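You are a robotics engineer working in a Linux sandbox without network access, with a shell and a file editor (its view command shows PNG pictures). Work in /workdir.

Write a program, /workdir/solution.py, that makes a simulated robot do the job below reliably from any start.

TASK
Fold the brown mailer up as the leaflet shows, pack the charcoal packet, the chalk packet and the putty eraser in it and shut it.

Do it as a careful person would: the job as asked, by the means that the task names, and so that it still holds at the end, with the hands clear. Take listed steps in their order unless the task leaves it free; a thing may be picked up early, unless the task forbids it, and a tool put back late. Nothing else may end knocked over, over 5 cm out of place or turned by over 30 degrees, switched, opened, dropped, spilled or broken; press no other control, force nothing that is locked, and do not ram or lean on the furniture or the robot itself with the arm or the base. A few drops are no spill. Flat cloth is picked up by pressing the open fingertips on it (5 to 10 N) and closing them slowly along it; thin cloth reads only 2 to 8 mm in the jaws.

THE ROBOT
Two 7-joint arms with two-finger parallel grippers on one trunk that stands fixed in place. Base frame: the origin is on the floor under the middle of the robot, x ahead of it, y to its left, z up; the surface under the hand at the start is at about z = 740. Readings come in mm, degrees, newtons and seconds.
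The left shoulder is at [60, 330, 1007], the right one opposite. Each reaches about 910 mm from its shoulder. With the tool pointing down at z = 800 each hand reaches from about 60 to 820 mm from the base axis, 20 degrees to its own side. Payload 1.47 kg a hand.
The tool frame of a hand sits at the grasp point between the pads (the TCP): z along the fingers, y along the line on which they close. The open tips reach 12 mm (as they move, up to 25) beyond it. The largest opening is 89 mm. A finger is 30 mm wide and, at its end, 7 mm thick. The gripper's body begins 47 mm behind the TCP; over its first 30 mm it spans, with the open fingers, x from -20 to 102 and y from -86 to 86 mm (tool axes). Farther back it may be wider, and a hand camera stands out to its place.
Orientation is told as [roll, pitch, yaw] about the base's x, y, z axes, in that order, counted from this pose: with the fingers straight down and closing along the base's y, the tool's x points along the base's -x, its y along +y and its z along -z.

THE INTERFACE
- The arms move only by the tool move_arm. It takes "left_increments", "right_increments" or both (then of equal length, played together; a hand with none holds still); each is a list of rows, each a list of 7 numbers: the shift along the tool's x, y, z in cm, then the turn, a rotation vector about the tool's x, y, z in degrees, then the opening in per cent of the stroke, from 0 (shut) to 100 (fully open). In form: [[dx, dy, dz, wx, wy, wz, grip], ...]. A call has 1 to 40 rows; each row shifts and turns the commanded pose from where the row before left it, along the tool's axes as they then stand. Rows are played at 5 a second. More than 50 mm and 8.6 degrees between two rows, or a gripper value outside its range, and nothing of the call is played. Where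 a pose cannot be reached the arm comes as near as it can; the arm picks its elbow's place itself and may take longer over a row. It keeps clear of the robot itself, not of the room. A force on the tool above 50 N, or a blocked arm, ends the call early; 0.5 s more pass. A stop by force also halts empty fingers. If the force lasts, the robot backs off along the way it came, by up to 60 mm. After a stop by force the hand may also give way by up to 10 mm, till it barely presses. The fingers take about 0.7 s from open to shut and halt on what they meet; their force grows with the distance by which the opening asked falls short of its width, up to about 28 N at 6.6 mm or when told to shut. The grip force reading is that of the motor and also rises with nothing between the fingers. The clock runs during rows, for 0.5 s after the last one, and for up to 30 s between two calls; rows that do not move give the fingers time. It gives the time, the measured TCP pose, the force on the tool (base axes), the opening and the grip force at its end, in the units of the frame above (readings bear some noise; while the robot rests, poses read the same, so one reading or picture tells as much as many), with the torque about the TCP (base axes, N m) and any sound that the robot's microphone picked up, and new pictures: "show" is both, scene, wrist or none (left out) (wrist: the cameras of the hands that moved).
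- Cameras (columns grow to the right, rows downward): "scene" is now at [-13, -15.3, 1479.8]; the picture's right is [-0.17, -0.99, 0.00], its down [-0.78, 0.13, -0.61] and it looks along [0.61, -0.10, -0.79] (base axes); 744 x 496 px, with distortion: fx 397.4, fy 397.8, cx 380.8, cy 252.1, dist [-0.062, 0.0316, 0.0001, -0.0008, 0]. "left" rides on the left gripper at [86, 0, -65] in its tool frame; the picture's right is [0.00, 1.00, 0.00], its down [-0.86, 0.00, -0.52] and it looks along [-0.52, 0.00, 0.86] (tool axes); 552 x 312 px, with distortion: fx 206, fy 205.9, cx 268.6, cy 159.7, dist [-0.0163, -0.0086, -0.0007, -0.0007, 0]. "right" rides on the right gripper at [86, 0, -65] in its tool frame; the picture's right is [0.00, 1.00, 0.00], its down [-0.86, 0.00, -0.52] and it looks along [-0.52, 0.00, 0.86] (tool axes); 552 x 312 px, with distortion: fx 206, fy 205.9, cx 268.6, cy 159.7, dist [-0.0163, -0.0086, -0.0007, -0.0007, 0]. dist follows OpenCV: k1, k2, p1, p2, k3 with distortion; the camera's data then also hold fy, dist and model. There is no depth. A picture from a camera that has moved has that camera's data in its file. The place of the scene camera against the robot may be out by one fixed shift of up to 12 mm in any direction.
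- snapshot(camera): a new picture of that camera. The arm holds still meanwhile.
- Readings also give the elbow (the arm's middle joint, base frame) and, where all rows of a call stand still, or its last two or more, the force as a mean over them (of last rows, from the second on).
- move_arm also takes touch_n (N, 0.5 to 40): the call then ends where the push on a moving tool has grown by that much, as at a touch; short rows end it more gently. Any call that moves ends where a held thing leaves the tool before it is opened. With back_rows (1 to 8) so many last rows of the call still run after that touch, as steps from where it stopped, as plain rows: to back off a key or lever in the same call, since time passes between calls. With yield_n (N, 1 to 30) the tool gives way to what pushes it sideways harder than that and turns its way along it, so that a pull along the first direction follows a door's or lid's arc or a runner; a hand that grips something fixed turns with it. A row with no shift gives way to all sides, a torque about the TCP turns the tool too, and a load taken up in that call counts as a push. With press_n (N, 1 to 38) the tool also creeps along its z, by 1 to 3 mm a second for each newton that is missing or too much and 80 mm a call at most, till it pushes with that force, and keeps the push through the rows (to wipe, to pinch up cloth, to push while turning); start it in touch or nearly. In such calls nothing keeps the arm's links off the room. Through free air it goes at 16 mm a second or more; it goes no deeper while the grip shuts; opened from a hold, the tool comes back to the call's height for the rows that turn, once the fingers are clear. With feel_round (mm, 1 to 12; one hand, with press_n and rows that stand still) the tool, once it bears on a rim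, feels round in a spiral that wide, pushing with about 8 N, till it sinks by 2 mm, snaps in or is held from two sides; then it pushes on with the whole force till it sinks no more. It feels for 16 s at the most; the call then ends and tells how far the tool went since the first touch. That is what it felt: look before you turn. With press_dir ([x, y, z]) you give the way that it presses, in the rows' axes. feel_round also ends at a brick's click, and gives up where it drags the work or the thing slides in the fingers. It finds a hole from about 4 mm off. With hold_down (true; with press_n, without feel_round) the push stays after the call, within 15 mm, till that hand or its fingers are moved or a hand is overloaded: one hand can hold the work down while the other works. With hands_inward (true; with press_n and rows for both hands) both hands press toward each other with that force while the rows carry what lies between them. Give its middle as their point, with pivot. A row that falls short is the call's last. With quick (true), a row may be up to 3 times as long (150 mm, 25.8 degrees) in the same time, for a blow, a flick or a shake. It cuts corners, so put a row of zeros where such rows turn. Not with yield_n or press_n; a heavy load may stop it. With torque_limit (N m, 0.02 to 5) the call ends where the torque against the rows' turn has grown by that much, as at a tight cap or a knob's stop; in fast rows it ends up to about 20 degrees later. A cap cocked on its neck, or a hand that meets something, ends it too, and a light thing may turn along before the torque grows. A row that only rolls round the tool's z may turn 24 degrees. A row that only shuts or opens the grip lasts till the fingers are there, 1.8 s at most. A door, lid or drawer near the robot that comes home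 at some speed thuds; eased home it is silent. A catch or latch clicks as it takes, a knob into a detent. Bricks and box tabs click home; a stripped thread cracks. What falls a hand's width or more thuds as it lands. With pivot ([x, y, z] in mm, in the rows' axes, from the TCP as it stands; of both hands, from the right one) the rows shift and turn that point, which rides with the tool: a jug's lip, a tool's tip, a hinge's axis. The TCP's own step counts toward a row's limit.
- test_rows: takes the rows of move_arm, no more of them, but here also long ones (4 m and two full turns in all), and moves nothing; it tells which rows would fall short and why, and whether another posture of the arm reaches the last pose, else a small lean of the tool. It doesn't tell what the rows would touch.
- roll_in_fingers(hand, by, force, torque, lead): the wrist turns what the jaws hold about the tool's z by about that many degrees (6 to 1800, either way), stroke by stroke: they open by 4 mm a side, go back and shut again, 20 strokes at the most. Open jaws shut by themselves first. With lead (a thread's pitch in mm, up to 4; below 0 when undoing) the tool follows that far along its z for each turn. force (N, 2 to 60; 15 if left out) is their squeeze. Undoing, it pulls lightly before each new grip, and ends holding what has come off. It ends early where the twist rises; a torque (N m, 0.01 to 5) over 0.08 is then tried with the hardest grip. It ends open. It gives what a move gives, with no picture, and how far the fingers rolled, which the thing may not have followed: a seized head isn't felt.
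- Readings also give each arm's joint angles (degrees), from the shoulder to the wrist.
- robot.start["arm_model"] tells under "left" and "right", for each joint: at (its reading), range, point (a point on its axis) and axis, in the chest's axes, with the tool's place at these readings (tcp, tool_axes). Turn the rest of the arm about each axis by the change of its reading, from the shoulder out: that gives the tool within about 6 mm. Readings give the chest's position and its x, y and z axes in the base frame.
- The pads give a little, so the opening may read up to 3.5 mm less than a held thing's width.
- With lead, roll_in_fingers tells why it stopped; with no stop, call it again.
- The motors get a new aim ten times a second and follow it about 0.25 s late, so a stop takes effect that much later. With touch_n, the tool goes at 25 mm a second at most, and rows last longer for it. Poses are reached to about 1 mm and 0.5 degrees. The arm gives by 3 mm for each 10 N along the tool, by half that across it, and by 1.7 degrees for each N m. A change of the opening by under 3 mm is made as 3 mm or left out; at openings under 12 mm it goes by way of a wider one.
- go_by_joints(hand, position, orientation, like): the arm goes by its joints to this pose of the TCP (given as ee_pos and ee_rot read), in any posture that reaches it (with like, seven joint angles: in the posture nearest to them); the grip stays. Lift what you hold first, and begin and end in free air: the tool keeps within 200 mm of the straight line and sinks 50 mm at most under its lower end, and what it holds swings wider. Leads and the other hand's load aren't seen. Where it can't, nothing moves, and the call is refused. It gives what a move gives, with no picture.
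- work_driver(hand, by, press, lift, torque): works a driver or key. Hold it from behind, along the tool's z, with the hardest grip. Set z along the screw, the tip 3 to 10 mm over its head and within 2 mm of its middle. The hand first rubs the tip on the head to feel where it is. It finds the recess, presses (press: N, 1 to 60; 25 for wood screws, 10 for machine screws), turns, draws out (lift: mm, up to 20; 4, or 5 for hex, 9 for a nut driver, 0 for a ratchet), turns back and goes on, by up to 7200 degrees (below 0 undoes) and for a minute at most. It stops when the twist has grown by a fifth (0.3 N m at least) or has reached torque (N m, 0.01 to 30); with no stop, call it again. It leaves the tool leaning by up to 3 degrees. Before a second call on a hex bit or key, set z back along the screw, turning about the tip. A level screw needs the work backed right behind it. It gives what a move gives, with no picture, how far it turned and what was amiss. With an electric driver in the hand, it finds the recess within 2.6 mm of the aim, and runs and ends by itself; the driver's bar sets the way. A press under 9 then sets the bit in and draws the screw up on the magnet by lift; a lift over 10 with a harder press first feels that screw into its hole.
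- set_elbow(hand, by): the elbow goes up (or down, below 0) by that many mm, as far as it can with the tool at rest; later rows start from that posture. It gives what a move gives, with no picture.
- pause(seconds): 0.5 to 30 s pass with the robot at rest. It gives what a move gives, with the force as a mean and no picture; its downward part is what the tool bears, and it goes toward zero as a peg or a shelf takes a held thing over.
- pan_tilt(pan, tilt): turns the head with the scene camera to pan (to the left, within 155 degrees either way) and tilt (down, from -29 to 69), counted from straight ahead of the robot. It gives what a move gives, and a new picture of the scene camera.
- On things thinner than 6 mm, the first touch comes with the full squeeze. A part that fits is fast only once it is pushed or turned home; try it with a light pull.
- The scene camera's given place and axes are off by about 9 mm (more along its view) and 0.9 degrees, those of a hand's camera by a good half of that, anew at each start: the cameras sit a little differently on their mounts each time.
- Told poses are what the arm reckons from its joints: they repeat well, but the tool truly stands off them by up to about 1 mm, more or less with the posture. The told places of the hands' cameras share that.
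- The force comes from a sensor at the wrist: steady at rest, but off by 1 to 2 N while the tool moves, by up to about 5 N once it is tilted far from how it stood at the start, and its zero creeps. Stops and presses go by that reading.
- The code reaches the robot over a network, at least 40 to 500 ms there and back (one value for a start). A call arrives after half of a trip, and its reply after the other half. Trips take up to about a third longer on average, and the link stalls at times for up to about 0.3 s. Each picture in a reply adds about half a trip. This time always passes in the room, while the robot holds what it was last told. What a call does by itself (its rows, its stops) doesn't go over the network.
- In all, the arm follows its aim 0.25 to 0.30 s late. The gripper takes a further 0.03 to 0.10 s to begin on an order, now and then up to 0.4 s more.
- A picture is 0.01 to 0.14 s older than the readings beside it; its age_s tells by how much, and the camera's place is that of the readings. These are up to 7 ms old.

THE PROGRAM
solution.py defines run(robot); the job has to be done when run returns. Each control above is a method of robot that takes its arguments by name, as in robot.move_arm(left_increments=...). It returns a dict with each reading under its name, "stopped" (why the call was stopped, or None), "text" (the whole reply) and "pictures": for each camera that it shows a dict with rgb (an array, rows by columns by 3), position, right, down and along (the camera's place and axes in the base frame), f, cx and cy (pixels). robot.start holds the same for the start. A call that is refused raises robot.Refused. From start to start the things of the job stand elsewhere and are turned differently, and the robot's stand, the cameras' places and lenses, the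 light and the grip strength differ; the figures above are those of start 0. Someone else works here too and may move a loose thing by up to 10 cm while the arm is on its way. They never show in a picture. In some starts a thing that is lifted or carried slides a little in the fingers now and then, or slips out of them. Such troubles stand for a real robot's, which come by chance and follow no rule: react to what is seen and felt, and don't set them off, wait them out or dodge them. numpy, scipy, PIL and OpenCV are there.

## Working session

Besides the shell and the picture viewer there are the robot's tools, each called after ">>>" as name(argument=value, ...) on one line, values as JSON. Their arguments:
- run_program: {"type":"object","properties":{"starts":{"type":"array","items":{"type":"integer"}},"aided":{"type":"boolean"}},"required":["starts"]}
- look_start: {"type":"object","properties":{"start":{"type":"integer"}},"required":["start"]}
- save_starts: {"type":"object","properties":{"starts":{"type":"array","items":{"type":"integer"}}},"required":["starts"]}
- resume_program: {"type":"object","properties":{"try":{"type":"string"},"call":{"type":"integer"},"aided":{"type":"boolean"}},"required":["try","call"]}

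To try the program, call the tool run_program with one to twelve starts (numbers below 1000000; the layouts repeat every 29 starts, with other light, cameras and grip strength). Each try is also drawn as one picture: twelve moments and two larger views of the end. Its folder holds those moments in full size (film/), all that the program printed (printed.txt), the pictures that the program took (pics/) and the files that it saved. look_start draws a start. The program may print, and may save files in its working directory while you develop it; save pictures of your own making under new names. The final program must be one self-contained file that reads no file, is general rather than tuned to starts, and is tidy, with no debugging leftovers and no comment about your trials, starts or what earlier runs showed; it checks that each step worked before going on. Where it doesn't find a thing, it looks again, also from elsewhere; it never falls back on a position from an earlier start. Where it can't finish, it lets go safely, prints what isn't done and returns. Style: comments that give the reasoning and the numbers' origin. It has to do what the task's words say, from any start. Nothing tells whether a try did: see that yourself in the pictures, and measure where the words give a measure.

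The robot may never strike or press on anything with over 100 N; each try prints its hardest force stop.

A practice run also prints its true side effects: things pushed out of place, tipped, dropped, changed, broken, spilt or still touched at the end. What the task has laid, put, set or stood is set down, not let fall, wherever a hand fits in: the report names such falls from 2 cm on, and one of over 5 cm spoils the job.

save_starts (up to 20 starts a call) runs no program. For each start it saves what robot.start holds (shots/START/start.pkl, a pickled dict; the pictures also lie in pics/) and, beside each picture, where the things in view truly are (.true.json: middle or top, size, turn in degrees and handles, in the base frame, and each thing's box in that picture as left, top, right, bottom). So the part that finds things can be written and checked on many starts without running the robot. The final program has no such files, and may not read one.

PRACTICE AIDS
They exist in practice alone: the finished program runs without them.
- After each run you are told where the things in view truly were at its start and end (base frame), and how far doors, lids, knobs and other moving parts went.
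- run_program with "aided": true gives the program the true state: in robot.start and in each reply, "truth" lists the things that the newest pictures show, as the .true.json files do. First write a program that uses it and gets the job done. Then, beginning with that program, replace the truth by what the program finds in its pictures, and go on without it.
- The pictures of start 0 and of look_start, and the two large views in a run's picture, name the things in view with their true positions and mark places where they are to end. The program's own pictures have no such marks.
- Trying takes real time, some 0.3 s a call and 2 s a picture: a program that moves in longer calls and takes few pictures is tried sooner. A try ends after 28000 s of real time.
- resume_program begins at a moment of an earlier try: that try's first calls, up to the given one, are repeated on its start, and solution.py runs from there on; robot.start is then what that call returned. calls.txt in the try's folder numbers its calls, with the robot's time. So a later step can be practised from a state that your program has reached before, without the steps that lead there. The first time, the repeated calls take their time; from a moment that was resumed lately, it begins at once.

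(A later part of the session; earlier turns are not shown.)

>>> resume_program(try="042_start27", call=135, aided=true)

```text
start 27: the program ran to its end; ended at 418 s after 30 calls; force stops 0; side effects: mailer right inner is still touched; picture: runs/043_start27/film.png
truly, at the start (base frame, mm): brown mailer middle [489.0, 147.0, 741.0], turned -90.0 degrees; charcoal packet middle [591.0, -275.0, 757.0], turned -101.0 degrees; brown mailer inside top [493.0, 147.0, 743.0], turned -90.0 degrees; chalk packet middle [507.0, -254.0, 757.0], turned -104.0 degrees; putty eraser middle [428.0, -234.0, 757.0], turned -107.0 degrees; brown mailer back wall middle [577.0, 147.0, 741.0], turned to -0.0 degrees (shut 90.0, open 0.0); brown mailer left back ear middle [575.0, 260.0, 741.0], turned to 0.0 degrees (shut 90.0, open 0.0); brown mailer left outer wall middle [489.0, 277.0, 741.0], turned to -0.0 degrees (shut 90.0, open 0.0); brown mailer lid middle [663.0, 147.0, 741.0], turned to -0.0 degrees (shut 90.0, open 0.0); brown mailer left lid wing middle [662.0, 256.0, 741.0], turned to 0.0 degrees (shut 90.0, open 0.0); brown mailer left wall top middle [489.0, 317.0, 741.0], turned to 0.0 degrees (shut 90.0, open 0.0); brown mailer front wall middle [401.0, 147.0, 741.0], turned to -0.0 degrees (shut 90.0, open 0.0); brown mailer right back ear middle [575.0, 35.0, 741.0], turned to 0.0 degrees (shut 90.0, open 0.0); brown mailer left front ear middle [402.0, 260.0, 741.0], turned to -0.0 degrees (shut 90.0, open 0.0); brown mailer right outer wall middle [488.0, 17.0, 741.0], turned to -0.0 degrees (shut 90.0, open 0.0); brown mailer left inner wall middle [489.0, 356.0, 741.0], turned to 0.0 degrees (shut 90.0, open 0.0)
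truly, at the end (base frame, mm): brown mailer middle [465.0, 140.0, 741.0], turned -86.0 degrees; charcoal packet middle [591.0, -275.0, 757.0], turned -101.0 degrees; brown mailer inside top [469.0, 140.0, 743.0], turned -86.0 degrees; chalk packet middle [507.0, -254.0, 757.0], turned -104.0 degrees; putty eraser middle [428.0, -234.0, 757.0], turned -107.0 degrees; brown mailer right front ear middle [437.0, 47.0, 780.0], turned to 89.3 degrees (shut 90.0, open 0.0); brown mailer right inner wall middle [471.0, 64.0, 785.0], turned to 108.7 degrees (shut 90.0, open 0.0); brown mailer right outer wall middle [472.0, 46.0, 778.0], turned to 89.3 degrees (shut 90.0, open 0.0); brown mailer right wall top middle [472.0, 49.0, 817.0], turned to 51.6 degrees (shut 90.0, open 0.0); brown mailer right back ear middle [507.0, 53.0, 780.0], turned to 89.3 degrees (shut 90.0, open 0.0); brown mailer right lid wing middle [552.0, 37.0, 860.0], turned to 0.1 degrees (shut 90.0, open 0.0); brown mailer front wall middle [407.0, 136.0, 777.0], turned to 80.3 degrees (shut 90.0, open 0.0); brown mailer lid middle [544.0, 146.0, 861.0], turned to -7.4 degrees (shut 90.0, open 0.0); brown mailer back wall middle [523.0, 144.0, 778.0], turned to 79.9 degrees (shut 90.0, open 0.0); brown mailer tuck flap middle [569.0, 148.0, 940.0], turned to 0.4 degrees (shut 90.0, open 0.0); brown mailer left front ear middle [422.0, 231.0, 780.0], turned to 80.3 degrees (shut 90.0, open 0.0)
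truly, parts that move: brown mailer back wall turns from 90 (shut) to 0 (open) degrees: -0 at the start, -0 to 82.5 on the way, 79.9 at the end; brown mailer left back ear turns from 90 (shut) to 0 (open) degrees: 0 at the start, 0 to 90.7 on the way, 80.3 at the end; brown mailer left outer wall turns from 90 (shut) to 0 (open) degrees: -0 at the start, -0 to 0.5 on the way, 0.3 at the end; brown mailer lid turns from 90 (shut) to 0 (open) degrees: -0 at the start, -10.7 to 0.7 on the way, -7.4 at the end; brown mailer left lid wing turns from 90 (shut) to 0 (open) degrees: 0 at the start, -1.4 to 0.1 on the way, -1.4 at the end; brown mailer left wall top turns from 90 (shut) to 0 (open) degrees: 0 at the start, 0 to 0.3 on the way, 0.3 at the end; brown mailer front wall turns from 90 (shut) to 0 (open) degrees: -0 at the start, -0 to 87 on the way, 80.3 at the end; brown mailer right back ear turns from 90 (shut) to 0 (open) degrees: 0 at the start, 0 to 89.7 on the way, 89.3 at the end
[1] start r:[476.3  58.3 760.1] F[-0.1 -1.1  3.8] l:[468.2 237.1 752.8] F[-0.2  1.9  5.5] B=82 F=87 LO=0 RO=90 LBe=91 LFe=91 RFe=90 RT=58 RI=120 [470. 148. 741.]
[3] 12.9 5.5 r:[ 90.2 -28.1  22.1] F[1.6 0.6 0.3] B=82 F=87 LO=0 RO=90 LBe=90 LFe=90 RFe=90 RT=56 RI=121 [ 1.8 -3.1  2. ]
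   > stopped (right hand): the held thing left the tool; the commanded pose is now the measured one
[9] over l:[92.7 18.4 88.2] F[ 0.1 -0.1  0.4] r:[ 89.8 -27.6  22.4] F[ 0.1 -0.3  0.5] B=82 F=87 RO=90 Lid=-8 LBe=80 LFe=80 RFe=90 RT=59 RI=119 [-0.3 -5.   3. ]
[11]  l:[91.6 19.1 84.2] F[-2.1 -0.9  5.1] B=82 F=87 RO=90 Lid=-8 LBe=80 LFe=80 RFe=90 RT=59 RI=119 [-0.3 -5.   4. ]
[13]  l:[91.9 18.5 82.7] F[-3.2 -2.2 11.2] B=81 F=87 RO=90 Lid=-8 LBe=80 LFe=80 RFe=90 RT=64 RI=114 [-0.2 -4.   4. ]
[15]  l:[90.8 19.6 78. ] F[-4.4  0.  10.2] B=80 F=86 RO=90 Lid=-8 LBe=80 LFe=80 RFe=90 RT=68 RI=112 [1.1 1.9 5. ]
[17]  l:[89.2 20.1 70.8] F[-4.6  0.6  3.5] B=80 F=85 RO=90 Lid=-8 LBe=80 LFe=80 RFe=90 RT=68 RI=112 [2.2 3.9 5. ]
[19]  l:[89.3 20.1 66.6] F[-4.6  0.2  3.7] B=80 F=85 RO=90 Lid=-8 LBe=80 LFe=80 RFe=90 RT=67 RI=113 [2.2 3.9 5. ]
[21]  l:[89.3 19.9 63.2] F[-4.3  1.3  3.4] B=80 F=85 RO=90 Lid=-8 LBe=80 LFe=80 RFe=90 RT=67 RI=113 [2.3 4.9 5. ]
[23]  l:[89. 20. 59.] F[-4.3  1.2  3.2] B=80 F=85 RO=90 Lid=-8 LBe=80 RBe=90 RFe=90 RT=67 RI=113 [2.3 4.9 5. ]
[25]  l:[88.9 20.  54.8] F[-4.7  1.4  3.5] B=80 F=85 RO=90 Lid=-8 LBe=80 LFe=80 RFe=90 RT=66 RI=114 [2.3 4.9 5. ]
[27] 9.7 l:[87.5 20.4 54.4] F[-7.1 -0.   3.3] r:[ 93.1 -26.1  22. ] F[ 7.3 -0.8  0.9] B=80 F=85 RO=90 Lid=-8 LBe=80 RBe=90 LFe=80 RFe=90 RT=66 RI=114 [ 2.9 -1.2  2. ]
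[30] open r:[ 89.9 -27.7  22.5] F[-0.2 -0.2  0.8] B=80 F=80 RO=89 Lid=-7 RBe=89 LFe=80 RFe=89 RT=52 RI=109 [ 7.7 -5.4  1. ]
```

```bash
cd /workdir && ls dev runs | head -100
```

```text
dev:
geo.py
kin.py
lib0.py
model.py
steps.py
t.py

runs:
003_start7
004_start7
005_start27
006_start27
007_start27
008_start27
009_start27
010_start27
011_start27
012_start27
013_start27
014_start27
015_start27
016_start27
017_start27
018_start27
019_start27
020_start27
021_start27
022_start27
023_start27
024_start27
025_start27
026_start27
027_start27
028_start27
029_start27
030_start27
031_start27
032_start27
033_start27
034_start27
035_start27
036_start27
037_start27
038_start27
039_start27
040_start27
041_start27
042_start27
043_start27
```

```bash
cd /workdir && cat dev/lib0.py && cat dev/steps.py && cat mk.sh
```

```text
import numpy as np, cv2, json, pickle, re
from scipy.spatial.transform import Rotation as Rot
np.set_printoptions(precision=1,suppress=True,linewidth=200)
R0=np.diag([-1.,1.,-1.])
def rot_of(rpy): return Rot.from_euler('xyz',rpy,degrees=True).as_matrix()@R0
def rpy_of(R): return Rot.from_matrix(R@R0).as_euler('xyz',degrees=True)
def Rax(ax,deg):
    ax=np.asarray(ax,float); return Rot.from_rotvec(ax/np.linalg.norm(ax)*np.radians(deg)).as_matrix()
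def Rx(d): return Rax([1,0,0],d)
def Ry(d): return Rax([0,1,0],d)
def Rz(d): return Rax([0,0,1],d)
def tipz(w): return -29.9+np.sqrt(55**2-(w/2-9)**2)
def down(camdir):
    """tool pointing down, camera side (tool x) toward this azimuth (deg, in the mailer frame)"""
    return Rz(camdir+180)@R0
PIV={'back wall':(0,51.5),'front wall':(0,-51.5),'left outer wall':(-93.2,0),'right outer wall':(93.2,0),'lid':(0,124.5),'tuck flap':(0,224),
 'left back ear':(-89.9,88.8),'right back ear':(89.9,88.8),'left front ear':(-89.9,-88.7),'right front ear':(89.9,-88.7),'left wall top':(-166.3,0),'right wall top':(166.3,0),
 'left inner wall':(-173,0),'right inner wall':(173,0),'left lid wing':(-82,172.8),'right lid wing':(82,172.8)}
SHORT={'back wall':'B','front wall':'F','left outer wall':'LO','right outer wall':'RO','lid':'Lid','tuck flap':'Tuck','left back ear':'LBe','right back ear':'RBe','left front ear':'LFe','right front ear':'RFe','left wall top':'LT','right wall top':'RT','left inner wall':'LI','right inner wall':'RI','left lid wing':'LW','right lid wing':'RW'}
class Bot:
    def __init__(s,robot):
        s.r=robot; s.last=robot.start; s.n=0
        if 'arm_model' not in robot.start: robot.start['arm_model']=pickle.load(open('/workdir/shots/27/start.pkl','rb'))['arm_model']; print('no arm model')
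        s.w={h:robot.start[h+'_grip_width'] for h in('left','right')}
        s.cmd={h:s.meas(h) for h in s.w}
        s.M=np.eye(3); s.c=np.zeros(3)
    def T(s): return {t['name'].replace('brown mailer ',''):t for t in s.last['truth']}
    def true_frame(s,flat=True):
        T=s.T(); m=T['brown mailer']; A=[(0,0)];B=[m['centre'][:2]]
        for k,p in PIV.items():
            if k in T and (flat or k in('back wall','front wall','left outer wall','right outer wall')): A.append(p);B.append(T[k]['pivot'][:2])
        A=np.array(A,float);B=np.array(B,float);a=A-A.mean(0);b=B-B.mean(0)
        yaw=np.degrees(np.arctan2((a[:,0]*b[:,1]-a[:,1]*b[:,0]).sum(),(a*b).sum())) if len(A)>2 else m['yaw']
        s.M=Rz(yaw); s.c=np.r_[B.mean(0)-s.M[:2,:2]@A.mean(0),740.]
        if flat==True: print('frame',s.c,round(yaw,1))
    def meas(s,h): return np.array(s.last[h+'_ee_pos']),rot_of(s.last[h+'_ee_rot'])
    def P(s,tip,R,w=0,off=(0,0,0)):
        """pose with the point off (tool axes, from the middle of the finger tips) at tip; all in the mailer frame"""
        Q=s.M@R
        return (s.c+s.M@np.asarray(tip,float)-Q@(np.array(off)+[0,0,tipz(w)]),Q,w)
    def tip(s,h,off=(0,0,0)):
        p,R=s.meas(h); return s.M.T@(p+R@(np.array(off)+[0,0,tipz(s.last[h+'_grip_width'])])-s.c)
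    def F(s,h): return s.M.T@np.array(s.last[h+'_contact_force'])
    def counts(s,h,way,step,ang):
        p,R=s.cmd[h]; out=[]
        for q,Q,w in way:
            out.append(int(max(1,np.ceil(np.linalg.norm(q-p)/step-1e-6),np.ceil(np.degrees(Rot.from_matrix(R.T@Q).magnitude())/ang-1e-6)))); p,R=q,Q
        return out
    def rows(s,h,way,ns):
        p,R=s.cmd[h]; out=[]; w0=s.w[h]
        for (q,Q,w),n in zip(way,ns):
            rv=Rot.from_matrix(R.T@Q).as_rotvec(degrees=True); d=(q-p)/n
            for i in range(n):
                out.append([float(x) for x in [*(R.T@d/10),*(rv/n),np.clip((w0+(w-w0)*(i+1)/n)/.889,0,100)]]); R=R@Rot.from_rotvec(rv/n,degrees=True).as_matrix()
            p=q;w0=w
        return out
    def go(s,left=None,right=None,step=45,ang=8,**kw):
        ways={h:([w] if isinstance(w,tuple) else list(w)) for h,w in(('left',left),('right',right)) if w is not None}
        for attempt in range(6):
            ns=np.max([s.counts(h,w,step,ang) for h,w in ways.items()],0)
            rows={h:s.rows(h,w,ns) for h,w in ways.items()}
            for i in range(0,ns.sum(),40):
                s.last=s.r.move_arm(**{h+'_increments':r[i:i+40] for h,r in rows.items()},**kw); s.n+=1
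                if s.last['stopped'] or 'out of reach' in s.last['text']: break
            if 'left the tool' not in (s.last['stopped'] or ''): break
            row=i+int(re.search(r'stopped in row (\d+)',s.last['text'])[1]); k=int(np.searchsorted(np.cumsum(ns),row)); print('   resume',row,s.last['stopped'][:60])
            for h in ways: s.cmd[h]=s.meas(h); s.w[h]=rows[h][row-1][6]*.889; ways[h]=ways[h][k:]
        for h,w in ways.items():
            s.w[h]=w[-1][2]; p,R=s.meas(h)
            e=np.linalg.norm(p-w[-1][0]); ea=np.degrees(Rot.from_matrix(R.T@w[-1][1]).magnitude())
            if s.last['stopped'] or 'press_n' in kw or 'out of reach' in s.last['text']: s.cmd[h]=(p,R)
            else:
                s.cmd[h]=w[-1][:2]
                if e>12 or ea>3: print('OFF',h,round(e,1),round(ea,1))
        s.extra()
        return s.last
    def extra(s):
        for l in s.last['text'].split('\n'):
            if not l.startswith(('time:','left_','right_','chest','head pan','left joints allow','right joints allow')): print('   >',l[:60] if 'as was asked' in l else l[:300])
    def log(s,tag,*hands):
        T=s.T() if 'truth' in s.last else {}
        print(f'[{s.n}]',tag,*[f'{h[0]}:{s.tip(h)} F{s.F(h)}' for h in hands],' '.join(f"{SHORT[k]}={T[k]['now']:.0f}" for k in SHORT if k in T and abs(T[k]['now'])>=.5), s.M.T@(np.array(T['brown mailer']['centre'])-s.c) if 'brown mailer' in T else '')

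    def still(s,h,n=3,**kw): return s.go(**{h:[(*s.cmd[h],s.w[h])]*n},**kw)
    def hold(s,h,n=15,d=(0,0,-1)):
        s.still(h,5,press_n=n,hold_down=True,press_dir=[float(x) for x in s.cmd[h][1].T@s.M@np.array(d,float)])
    def dir(s,h,d): return [float(x) for x in s.cmd[h][1].T@s.M@(np.array(d,float)/np.linalg.norm(d))]
MU=np.diag([-1.,1,1]); FY=np.diag([1.,-1,1])
def mir(R,s): return R if s>0 else MU@R@FY
def mp(p,s): return np.array(p,float)*[s,1,1]
HAND={1:'right',-1:'left'}
def hold(b,h,tip,R,w,N,up=(0,0,110),go=True):
    drop=(cloudlow(R,w)); tip=np.array(tip,float)+[0,0,drop]
    if go: place(b,h,b.P(tip+up,R,w))
    b.go(**{h:[b.P(tip+[0,0,25],R,w),b.P(tip+[0,0,1],R,w)]},step=30)
    kw=dict(press_n=N,hold_down=True,press_dir=b.dir(h,[0,0,-1]))
    b.still(h,6,**kw)
    for i in range(2):
        f=np.array(b.last[h+'_contact_force'])*[1,1,0]
        if np.linalg.norm(f)<2.5: break
        p,Q=b.cmd[h]; b.go(**{h:[(p+.7*f,Q,w)]*4},**kw)
    print('hold',h,b.tip(h),b.F(h))
def cloudlow(R,w): return abs(R[2,0])*12+abs(R[2,1])*(w/2+5)
def away(b,h,d):
    p,Q=b.meas(h); b.cmd[h]=(p,Q); b.go(**{h:[(p+b.M@np.array(x,float),Q,b.w[h]) for x in (d if np.ndim(d)>1 else [d])]},step=30)
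def look(b,tag,*hands):
    b.last=b.r.move_arm(**{(hands[0] if hands else 'right')+'_increments':[[0,0,0,0,0,0,b.w[hands[0] if hands else 'right']/.889]]*2},show='both'); b.n+=1; b.log(tag,*hands)
def lift_front(b):
    hold(b,'left',(26,80,3),lean(165,40,0),0,32)
    R=Rx(4)@down(0); off=(0,44.4,0); U=30; h='right'
    P=lambda t,R=R:b.P(t,R,88.9,off)
    place(b,'right',P([U+30,-135,120]))
    b.go(right=[P([U,-133,60]),P([U,-133,6])],show='both'); b.true_frame(2)
    b.go(right=P([U,-130,3]))
    b.go(right=P([U,-130,-4]),touch_n=2,step=1.5); z=b.tip('right',off)[2]; print(z)
    b.go(right=[P([U,-130,z-.5]),P([U,-113,z-.5])]+[P([U,-51.5-(61.5-a*.08)*np.cos(np.radians(a)),z+(61.5-a*.08)*np.sin(np.radians(a))+.08*a]) for a in range(5,51,5)],step=4); look(b,'lifted',h)
    away(b,h,(0,-40,0)); look(b,'rest',h); b.true_frame(2)
def prebend(b):
    h='right'; hb=np.array([0,51.5,1.5]); U=30; off=(0,-6,0); P=lambda t,a=30:b.P(t,Rx(a)@down(0),0,off)
    b.go(right=[b.P([U,-130,110],Rx(15)@down(0),88.9,(0,44,0)),P([U,-135,110]),P([U,-135,30]),P([U,-130,8]),P([U,-108,8])],step=15); look(b,'under',h)
    pt=lambda be:hb+Rx(-be)@(on(dict(F=35),'F',U,-51.5-55,0)-hb)
    b.go(right=[P(pt(x),30-x/3) for x in range(0,46,5)],step=10); look(b,'prebent',h)
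    b.go(right=[P(pt(x),30-x/3) for x in range(40,4,-5)]+[P([U,-140,30])],step=10); look(b,'rest',h)
    away(b,'left',[(0,0,20),(-10,0,70)]); look(b,'rest')
def front(b):
    h='right'; U=30; off=(0,-6,0); P=lambda t,a=30:b.P(t,Rx(a)@down(0),0,off)
    R=lean(160,45,0); b.go(left=b.P((10,30,70),R))
    hold(b,'left',(10,34,3),R,0,25,go=False); look(b,'held',h); b.true_frame(2)
    Rr=lambda a:np.interp(a,[20,130],[30,8]); pt=lambda a:on(dict(F=a),'F',U,-51.5-55,0)
    b.go(right=[P([U,-130,8]),P([U,-108,8])]+[P(pt(a),Rr(a)) for a in range(32,137,8)],step=8); look(b,'over',h)
    b.last=b.r.pause(seconds=25); b.n+=1
    b.go(right=[P(pt(a),Rr(a)) for a in range(128,50,-12)],step=12); look(b,'rest',h); b.true_frame(2)
    away(b,h,[(0,-15,60),(100,0,140)]); away(b,'left',[(0,0,30),(-80,0,130)])
def back(b):
    hold(b,'right',(185,0,3),lean(0,25,0),88.9,20); look(b,'held'); b.true_frame(2)
    R=lean(180,55,0); pt=lambda a,u=-55:on(dict(B=a),'Tuck',u,248,-8)
    place(b,'left',b.P([-150,255,130],R))
    b.go(left=[b.P([-110,255,16],R),b.P([-62,255,16],R)],step=20); look(b,'under','left')
    b.go(left=[b.P(pt(a),R) for a in range(15,141,5)],step=20); look(b,'over','left')
    b.last=b.r.pause(seconds=25); b.n+=1
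    b.go(left=[b.P(pt(a),R) for a in range(130,55,-10)],step=25); away(b,'left',(-120,0,0)); look(b,'rest','left')
def wp(A,k,u,r,n): return on(A,k,u,(51.5+r)*(1 if k=='B' else -1),1.5+n)
def ears(b,s,A=dict(F=78,B=78),wait=0):
    h=HAND[s]
    for k,r,R in (('F',33,Ry(15)@down(-30)),('B',27,Rx(20)@Ry(45)@down(-60))):
        R=mir(R,s); P=lambda u,n,up=0:b.P(mp(wp(A,k,u,r,n),s)+[0,0,up],R)
        if k=='F': place(b,h,P(150,-30,100)); b.go(**{h:[P(135,-30)]},step=30)
        else: b.go(**{h:[P(175,30,40),P(175,-32),P(125,-32)]},step=30)
        b.go(**{h:[P(125,-10),P(122,15),P(108,35),P(85,40),P(66,34)]},step=10); look(b,'ear '+k,h)
        if wait: b.last=b.r.pause(seconds=wait); b.n+=1
        b.go(**{h:[P(85,42),P(115,42),P(160,42,10)]},step=20); look(b,'rest',h)
def side_lift(b,s):
    h=HAND[s]; R=mir(Ry(4)@down(-90),s); off=(0,-s*44.4,0); P=lambda u,w,v=0:b.P([s*u,v,w],R,88.9,off)
    place(b,h,P(262,120))
    b.go(**{h:[P(258,40),P(256,4)]},step=30); b.go(**{h:P(256,-1.5)},step=3); z=b.tip(h,off)[2]; print(z,b.F(h))
    b.go(**{h:[P(256,z-.5),P(242,z-.5)]+[P(170+72*np.cos(np.radians(a)),z+72*np.sin(np.radians(a))) for a in range(5,61,5)]},step=5); look(b,'lifted',h)
    away(b,h,(s*50,0,0)); look(b,'rest',h)
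def side_raise(b,s):
    h=HAND[s]; P=lambda t,a:b.P(mp(t,s),mir(Rx(15)@Ry(a)@down(-90),s),0,(0,s*6,0))
    pt=lambda o,i:on(dict(RO=o,RT=i*.4,RI=i*.6),'RI',218,0,0)
    b.go(**{h:[P([275,0,70],30),P([265,0,8],30),P([232,0,8],30)]},step=15); look(b,'under',h)
    b.go(**{h:[P(pt(o,25),30) for o in range(10,91,10)]},step=12); look(b,'raised',h)
    b.go(**{h:[P(pt(90,i),np.interp(i,[25,85],[30,10])) for i in range(35,86,10)]},step=12); look(b,'level',h)
def press(b,h,N):
    kw=dict(press_n=N,hold_down=True,press_dir=b.dir(h,[0,0,-1])); w=b.w[h]
    b.still(h,6,**kw)
    for i in range(2):
        f=np.array(b.last[h+'_contact_force'])*[1,1,0]
        if np.linalg.norm(f)<2.5: break
        p,Q=b.cmd[h]; b.go(**{h:[(p+.7*f,Q,w)]*4},**kw)
def ear_pinch(b,s):
    h=HAND[s]; R=mir(Rx(10)@down(-90),s); P=lambda u,w,o:b.P([s*u,2,w],R,o)
    place(b,h,P(110,150,36)); b.go(**{h:[P(95,100,36),P(95,26,36)]},step=20)
    b.go(**{h:[P(90,26,12),P(90,26,0),P(90,26,0)]},step=3); look(b,f'pinched {b.last[h+"_grip_width"]}',h)
    b.go(**{h:[P(90,12,0)]},step=3); look(b,'down',h)
    press(b,h,35); look(b,'pressed',h)
def front_ear(b,s,A,end=(70,27)):
    h=HAND[s]; R=mir(Ry(10)@down(0),s); P=lambda u,n,up=0:b.P(mp(wp(A,'F',u,45,n),s)+[0,0,up],R)
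    place(b,h,P(150,-30,100)); b.go(**{h:[P(130,-25)]},step=30)
    b.go(**{h:[P(128,-8),P(126,15),P(115,30),P(95,36),P(*end)]},step=10); look(b,'ear F',h)
    b.last=b.r.pause(seconds=5); b.n+=1
    b.go(**{h:[P(90,34),P(115,34),P(150,34,30)]},step=10); look(b,'rest',h)
def back_ear(b,s,A):
    h=HAND[s]; R=mir(Rx(20)@Ry(45)@down(-60),s); P=lambda u,n,up=0:b.P(mp(wp(A,'B',u,27,n),s)+[0,0,up],R)
    place(b,h,P(200,0,120)); b.go(**{h:[P(185,-32,20),P(128,-30)]},step=30)
    b.go(**{h:[P(126,-10),P(122,12),P(108,30),P(85,36),P(68,32)]},step=10); look(b,'ear B',h)
    b.last=b.r.pause(seconds=5); b.n+=1
    b.go(**{h:[P(85,36),P(110,32),P(165,32,20),P(200,32,100)]},step=15); look(b,'rest',h)
def SP(b,s,ti,r,lam,uo,fw=15):
    "inner pad corner on the inner wall (turned ti in all) at r; outer pad tip at u=uo"
    a=np.radians(ti-90); c=np.array([90-r*np.cos(a)-1.5*np.sin(a),2,79-r*np.sin(a)+1.5*np.cos(a)])
    o=0 if uo is None else max(0,(uo-c[0])/np.cos(np.radians(lam)))
    return b.P(mp(c,s),mir(Rx(fw)@Ry(lam)@down(-90),s),o,(0,s*o/2,0))
def side_roll(b,s):
    h=HAND[s]; P=lambda *x:SP(b,s,*x)
    b.go(**{h:[P(50,48,30,None)]},step=8); look(b,'50',h)
    b.go(**{h:[P(50,48,30,115)]},step=3); look(b,'open',h)
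    for x in ((70,46,30,108),(90,44,25,101),(110,44,18,97),(130,46,10,96),(150,50,3,96)):
        b.go(**{h:[P(*x)]},step=4); look(b,f'{x[0]} w={b.last[h+"_grip_width"]}',h)
        if abs(b.F(h)[2])>25: raise RuntimeError
#!/bin/bash
(cat /workdir/dev/lib0.py /workdir/dev/kin.py; sed -n '/^def mirror/,/^def on(/p;/^def lean/,+2p' /workdir/dev/model.py; cat /workdir/dev/steps.py -) > /workdir/solution.py
```

```bash
cd /workdir && cat dev/model.py && cat dev/kin.py && cat dev/geo.py
```

```text
import numpy as np,cv2
exec(open('/workdir/dev/lib0.py').read().split('PIV=')[0])
def mirror(p): return [(-u,v) for u,v in p][::-1]
def rect(u0,u1,v0,v1): return [(u0,v0),(u1,v0),(u1,v1),(u0,v1)]
EAR=[(89.9,54.8),(138,54.8),(138,107),(114,122.6),(89.9,122.6)]
WING=[(82,128.8),(103,132.7),(118,141),(133,154),(147,171),(147,196),(82,217)]
PAN={'base':(None,None,None,rect(-93.2,93.2,-51.5,51.5)),
 'F':('base',(0,-51.5),(-1,0,0),rect(-89.9,89.9,-124.3,-51.5)),'B':('base',(0,51.5),(1,0,0),rect(-89.9,89.9,51.5,124.5)),
 'Lid':('B',(0,124.5),(1,0,0),rect(-82,82,124.5,224)),'Tuck':('Lid',(0,224),(1,0,0),[(-78,224),(78,224),(78,276),(64,291),(-64,291),(-78,276)])}
for n,s in(('R',1),('L',-1)):
    m=(lambda p:p) if s>0 else mirror; ax=(0,-s,0)
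    PAN[n+'Be']=('B',(s*89.9,0),ax,m(EAR)); PAN[n+'Fe']=('F',(s*89.9,0),ax,m([(u,-v) for u,v in EAR][::-1])); PAN[n+'W']=('Lid',(s*82,0),ax,m(WING))
    PAN[n+'O']=('base',(s*93.2,0),ax,m(rect(93.2,166.3,-53.2,53.2))); PAN[n+'T']=(n+'O',(s*166.3,0),ax,m(rect(166.3,173,-49.7,49.7)))
    PAN[n+'I']=(n+'T',(s*173,0),ax,m([(173,-49.7),(244.7,-46),(244.7,46),(173,49.7)]))
def frames(A):
    fr={}
    for k,(par,h,ax,poly) in PAN.items():
        if par is None: fr[k]=(np.eye(3),np.zeros(3)); continue
        R,t=fr[par]; Q=Rax(ax,A.get(k,0)); h=np.array([*h,1.5]); fr[k]=(R@Q,t+R@(h-Q@h))
    return fr
def on(A,k,u,v,w=1.5): R,t=frames(A)[k]; return R@np.array([u,v,w])+t
def hexa(c,step=3.):
    c=np.array(c,float).reshape(2,2,2,3); n=[int(np.ceil(np.linalg.norm(np.diff(c,axis=i),axis=-1).max()/step))+1 for i in range(3)]
    g=np.stack(np.meshgrid(*[np.linspace(0,1,k) for k in n],indexing='ij'),-1).reshape(-1,3); g=g[((g==0)|(g==1)).any(1)]
    W=[np.stack([1-g[:,i],g[:,i]],1) for i in range(3)]
    return np.einsum('ni,nj,nk,ijkl->nl',*W,c)
def box(x0,x1,y0,y1,z0,z1,step=3.): return hexa([(x,y,z) for x in(x0,x1) for y in(y0,y1) for z in(z0,z1)],step)
def bar(p,q,r,x,step=4.):
    p=np.array(p,float);q=np.array(q,float);d=(q-p)/np.linalg.norm(q-p);n=np.array([-d[1],d[0]])*r
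    return hexa([(xx,*(e+s*n)) for xx in(-x,x) for e in(p-d*r*.5,q+d*r*.5) for s in(-1,1)],step)
_H={}
def hand(w):
    w=round(w)
    if w in _H: return _H[w]
    g=w/2; tz=tipz(w); a=np.arcsin((g-9)/55); F={}
    piv=np.array([35+55*np.sin(a),-90.9+55*np.cos(a)]); b=a+np.radians(26); el=np.array([35+47*np.sin(b),-90.9+47*np.cos(b)+0]); el=np.array([np.interp(w,[0,35,60,89],[44,58,67,76]),np.interp(w,[0,35,60,89],[-39,-45,-52,-62])])
    pad=np.vstack([box(-15,15,g,g+6,tz-39,tz-4,2.5),box(-12,12,g,g+5,tz-4,tz,2)]); rib=box(-8,8,g+6,g+12,tz-39,tz-10)
    link=np.vstack([bar((g+9,tz-43),piv,6,8),bar(piv,el,5.5,7),bar(el,(35,-85),5.5,7),bar((g+8,tz-43),(20,-76),6,13)])
    fl=np.array([1,-1,1])
    F['pad+'],F['pad-'],F['rib+'],F['rib-']=pad,pad*fl,rib,rib*fl; F['link']=np.vstack([link,link*fl])
    F['body']=np.vstack([hexa([(s*x,t*y,z) for s in(-1,1) for t in(-1,1) for x,y,z in((23,48,-45),(36,44,-150))],6),box(-55,-33,-16,16,-115,-78,5)])
    th=np.linspace(0,2*np.pi,40); F['wrist']=np.array([(45*np.cos(t),45*np.sin(t),z) for t in th for z in np.arange(-150,-270,-10)])
    Q=Ry(-31); F['cam']=np.vstack([box(-13,13,-13,13,-13,13,4)@Q.T+[88,0,-78],hexa([(x+dx,y,z+dz) for x,z in((36,-112),(80,-85)) for y in(-6,6) for dx,dz in((-2,4),(2,-4))],5)])
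    _H[w]=F; return F
def pdist(P,poly):
    poly=np.array(poly,float); E=np.roll(poly,-1,0)-poly; D=P[:,None,:2]-poly
    t=np.clip((D*E).sum(-1)/(E*E).sum(-1),0,1); d=np.linalg.norm(D-t[...,None]*E,axis=-1).min(1)
    ins=((E[:,0]*D[...,1]-E[:,1]*D[...,0])>=0).all(1); h=np.abs(P[:,2]-1.5)-1.5
    return np.where(ins,np.maximum(h,-d),np.hypot(d,np.maximum(h,0)))
def cloud(tip,R,w,off=(0,0,0)):
    p=np.array(tip,float)-R@(np.array(off)+[0,0,tipz(w)]); return {k:v@R.T+p for k,v in hand(w).items()}
def clear(A,C,lim=25):
    fr=frames(A); out={}
    for part,P in C.items():
        if P[:,2].min()<lim: out[part,'table']=P[:,2].min()
        for k,(R,t) in fr.items():
            L=(P-t)@R; q=np.array(PAN[k][3]); m=(np.abs(L[:,2]-1.5)<lim)&(L[:,:2]>q.min(0)-lim).all(1)&(L[:,:2]<q.max(0)+lim).all(1)
            if m.any():
                d=pdist(L[m],PAN[k][3]).min()
                if d<lim: out[part,k]=d
    return out
def hh(C1,C2):
    from scipy.spatial import cKDTree
    return cKDTree(np.vstack(list(C1.values()))).query(np.vstack(list(C2.values())))[0].min()
def show(c,lim=12): return ' '.join(f'{a}/{b}:{d:.0f}' for (a,b),d in sorted(c.items(),key=lambda x:x[1]) if d<lim)
def lean(az,deg,cam):
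    "hand leaning toward azimuth az (its body on that side), camera side toward cam before leaning"
    a=np.radians(az); return Rax([-np.sin(a),np.cos(a),0],deg)@down(cam)
def draw(A,Cs,views=((0,0),(90,0),(0,90)),s=1.1,size=(400,330),c=(0,20,110)):
    ims=[]
    for az,el in views:
        V=Rx(el)@Rz(-az); im=np.full((size[1],size[0],3),255,np.uint8); f=lambda P:((((np.array(P)-c)@V.T)[:,[0,2]]*[s,-s])+np.array(size)/2).astype(np.int32)
        for C,col in zip(Cs,((255,150,150),(150,200,150))):
            for x,y in f(np.vstack(list(C.values()))):
                if 0<=x<size[0] and 0<=y<size[1]: im[y,x]=col if 0 else np.array(col)*.7
        for k,(R,t) in frames(A).items(): cv2.polylines(im,[f(np.c_[PAN[k][3],np.full(len(PAN[k][3]),1.5)]@R.T+t)],True,(0,90,200),1,cv2.LINE_AA)
        ims.append(im)
    return np.hstack(ims)
def pushed(A,k,C,a0=0,parts=('pad+','pad-','rib+','rib-','link')):
    "smallest angle from a0 up at which panel k is free of the fingers, having been swept by them"
    P=np.vstack([C[p] for p in parts]); last=None
    for a in np.arange(a0,181,2):
        R,t=frames({**A,k:a})[k]; L=(P-t)@R; m=np.abs(L[:,2]-1.5)<2.5
        hit=m.any() and pdist(L[m],PAN[k][3]).min()<.5
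        if hit: last=a
        elif last is not None: return a
    return None
def skew(a): return np.array([[0,-a[2],a[1]],[a[2],0,-a[0]],[-a[1],a[0],0]])
def rotvec(R):
    v=np.array([R[2,1]-R[1,2],R[0,2]-R[2,0],R[1,0]-R[0,1]])/2; s=np.linalg.norm(v); c=(np.trace(R)-1)/2
    if s<1e-6 and c<0: return Rot.from_matrix(R).as_rotvec()
    return v*(np.arctan2(s,c)/s if s>1e-9 else 1)
class Arm:
    def __init__(s,start,h):
        m=start['arm_model'][h]; C=np.array(start['chest axes']).T; o=np.array(start['chest position'])
        s.h=h; s.side=1 if h=='left' else -1
        s.q0=np.radians(m['at']); s.lim=np.radians(m['range']); s.pt=np.array(m['point'])@C.T+o; ax=np.array(m['axis'])@C.T
        s.ax=ax/np.linalg.norm(ax,axis=1)[:,None]; s.K=np.array([skew(a) for a in s.ax]); s.K2=s.K@s.K
        s.tcp=C@m['tcp']+o; s.R=C@np.array(m['tool_axes']).T
    def fk(s,q):
        d=q-s.q0; E=np.eye(3)+np.sin(d)[:,None,None]*s.K+(1-np.cos(d))[:,None,None]*s.K2
        R=np.eye(3);t=np.zeros(3);P=np.empty((7,3));A=np.empty((7,3))
        for i in range(7):
            P[i]=R@s.pt[i]+t; A[i]=R@s.ax[i]; R=R@E[i]; t=P[i]-R@s.pt[i]
        return R@s.tcp+t,R@s.R,P,A
    def ik(s,p,R,q,iters=40):
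        q=q.copy()
        for _ in range(iters):
            x,Q,P,A=s.fk(q); e=np.r_[(p-x)/300,rotvec(R@Q.T)]
            if np.abs(e).max()<1e-3: return q
            J=np.vstack([np.cross(A,x-P).T/300,A.T]); d=J.T@np.linalg.solve(J@J.T+1e-3*np.eye(6),e)
            q+=d*min(1,.5/np.abs(d).max())
        return None
    def margin(s,q): return np.degrees(np.minimum(q-s.lim[:,0],s.lim[:,1]-q))
    def solutions(s,p,R,n=40):
        rng=np.random.default_rng(0); out=[]
        for _ in range(n):
            q=s.ik(p,R,rng.uniform(s.lim[:,0],s.lim[:,1]))
            if q is None: continue
            q=(q+np.pi)%(2*np.pi)-np.pi
            if s.margin(q).min()>0: out.append(q)
        return out
def posture_cost(a,q):
    x,R,P,A=a.fk(q); m=a.margin(q)
    axis=P[4]-P[0]; axis/=np.linalg.norm(axis); e=P[3]-P[0]; e-=axis*(e@axis)
    up=np.array([0,0,1.])-axis*axis[2]; up/=np.linalg.norm(up); out=np.cross(up,axis)*a.side
    sw=np.degrees(np.arctan2(e@out,e@up))
    return ((sw-45)/25)**2+(np.maximum(0,35-m)**2).sum()/200+(max(0,20-abs(np.degrees(q[1])))/20)**2+(max(0,25-np.degrees(q[5]))/20)**2
def best_posture(a,p,R,now):
    S=a.solutions(p,R,80)
    return min(S,key=lambda q:posture_cost(a,q)+0.05*np.abs(q-now).sum())
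def place(b,h,pose):
    b.cmd[h]=b.meas(h) if np.linalg.norm(b.last[h+'_contact_force'])<2 else b.cmd[h]
    a=Arm(b.r.start,h) if not hasattr(b,'arms') else b.arms[h]
    q=best_posture(a,pose[0],pose[1],np.radians(b.last[h+'_joint angles']))
    if abs(b.w[h]-pose[2])>1: b.go(**{h:(*b.cmd[h],pose[2])})
    b.last=b.r.go_by_joints(hand=h,position=[float(x) for x in pose[0]],orientation=[float(x) for x in rpy_of(pose[1])],like=[float(x) for x in np.degrees(q)]); b.n+=1
    b.cmd[h]=b.meas(h); b.extra()
    b.cmd[h]=b.meas(h)
import numpy as np,cv2,json
def loadpic(base):
    c=json.load(open(base+'.json')); c['rgb']=cv2.imread(base+'.png')[:,:,::-1].copy(); return c
def project(c,P):
    P=np.asarray(P,float)-c['position']; z=P@np.array(c['along']); x=P@np.array(c['right'])/z; y=P@np.array(c['down'])/z
    k1,k2,p1,p2,k3=c['dist']; r2=x*x+y*y; d=1+k1*r2+k2*r2**2+k3*r2**3
    xd=x*d+2*p1*x*y+p2*(r2+2*x*x); yd=y*d+p1*(r2+2*y*y)+2*p2*x*y
    return np.stack([c['f']*xd+c['cx'],c['fy']*yd+c['cy']],-1)
def ortho(c,origin,yaw,u0,u1,v0,v1,s):
    a=np.radians(yaw);U,V=np.meshgrid(np.arange(u0,u1,1/s),np.arange(v1,v0,-1/s))
    P=np.array(origin)+np.stack([U*np.cos(a)-V*np.sin(a),U*np.sin(a)+V*np.cos(a),0*U],-1)
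    q=project(c,P).astype(np.float32)
    return cv2.remap(c['rgb'],q[...,0],q[...,1],cv2.INTER_CUBIC)
```

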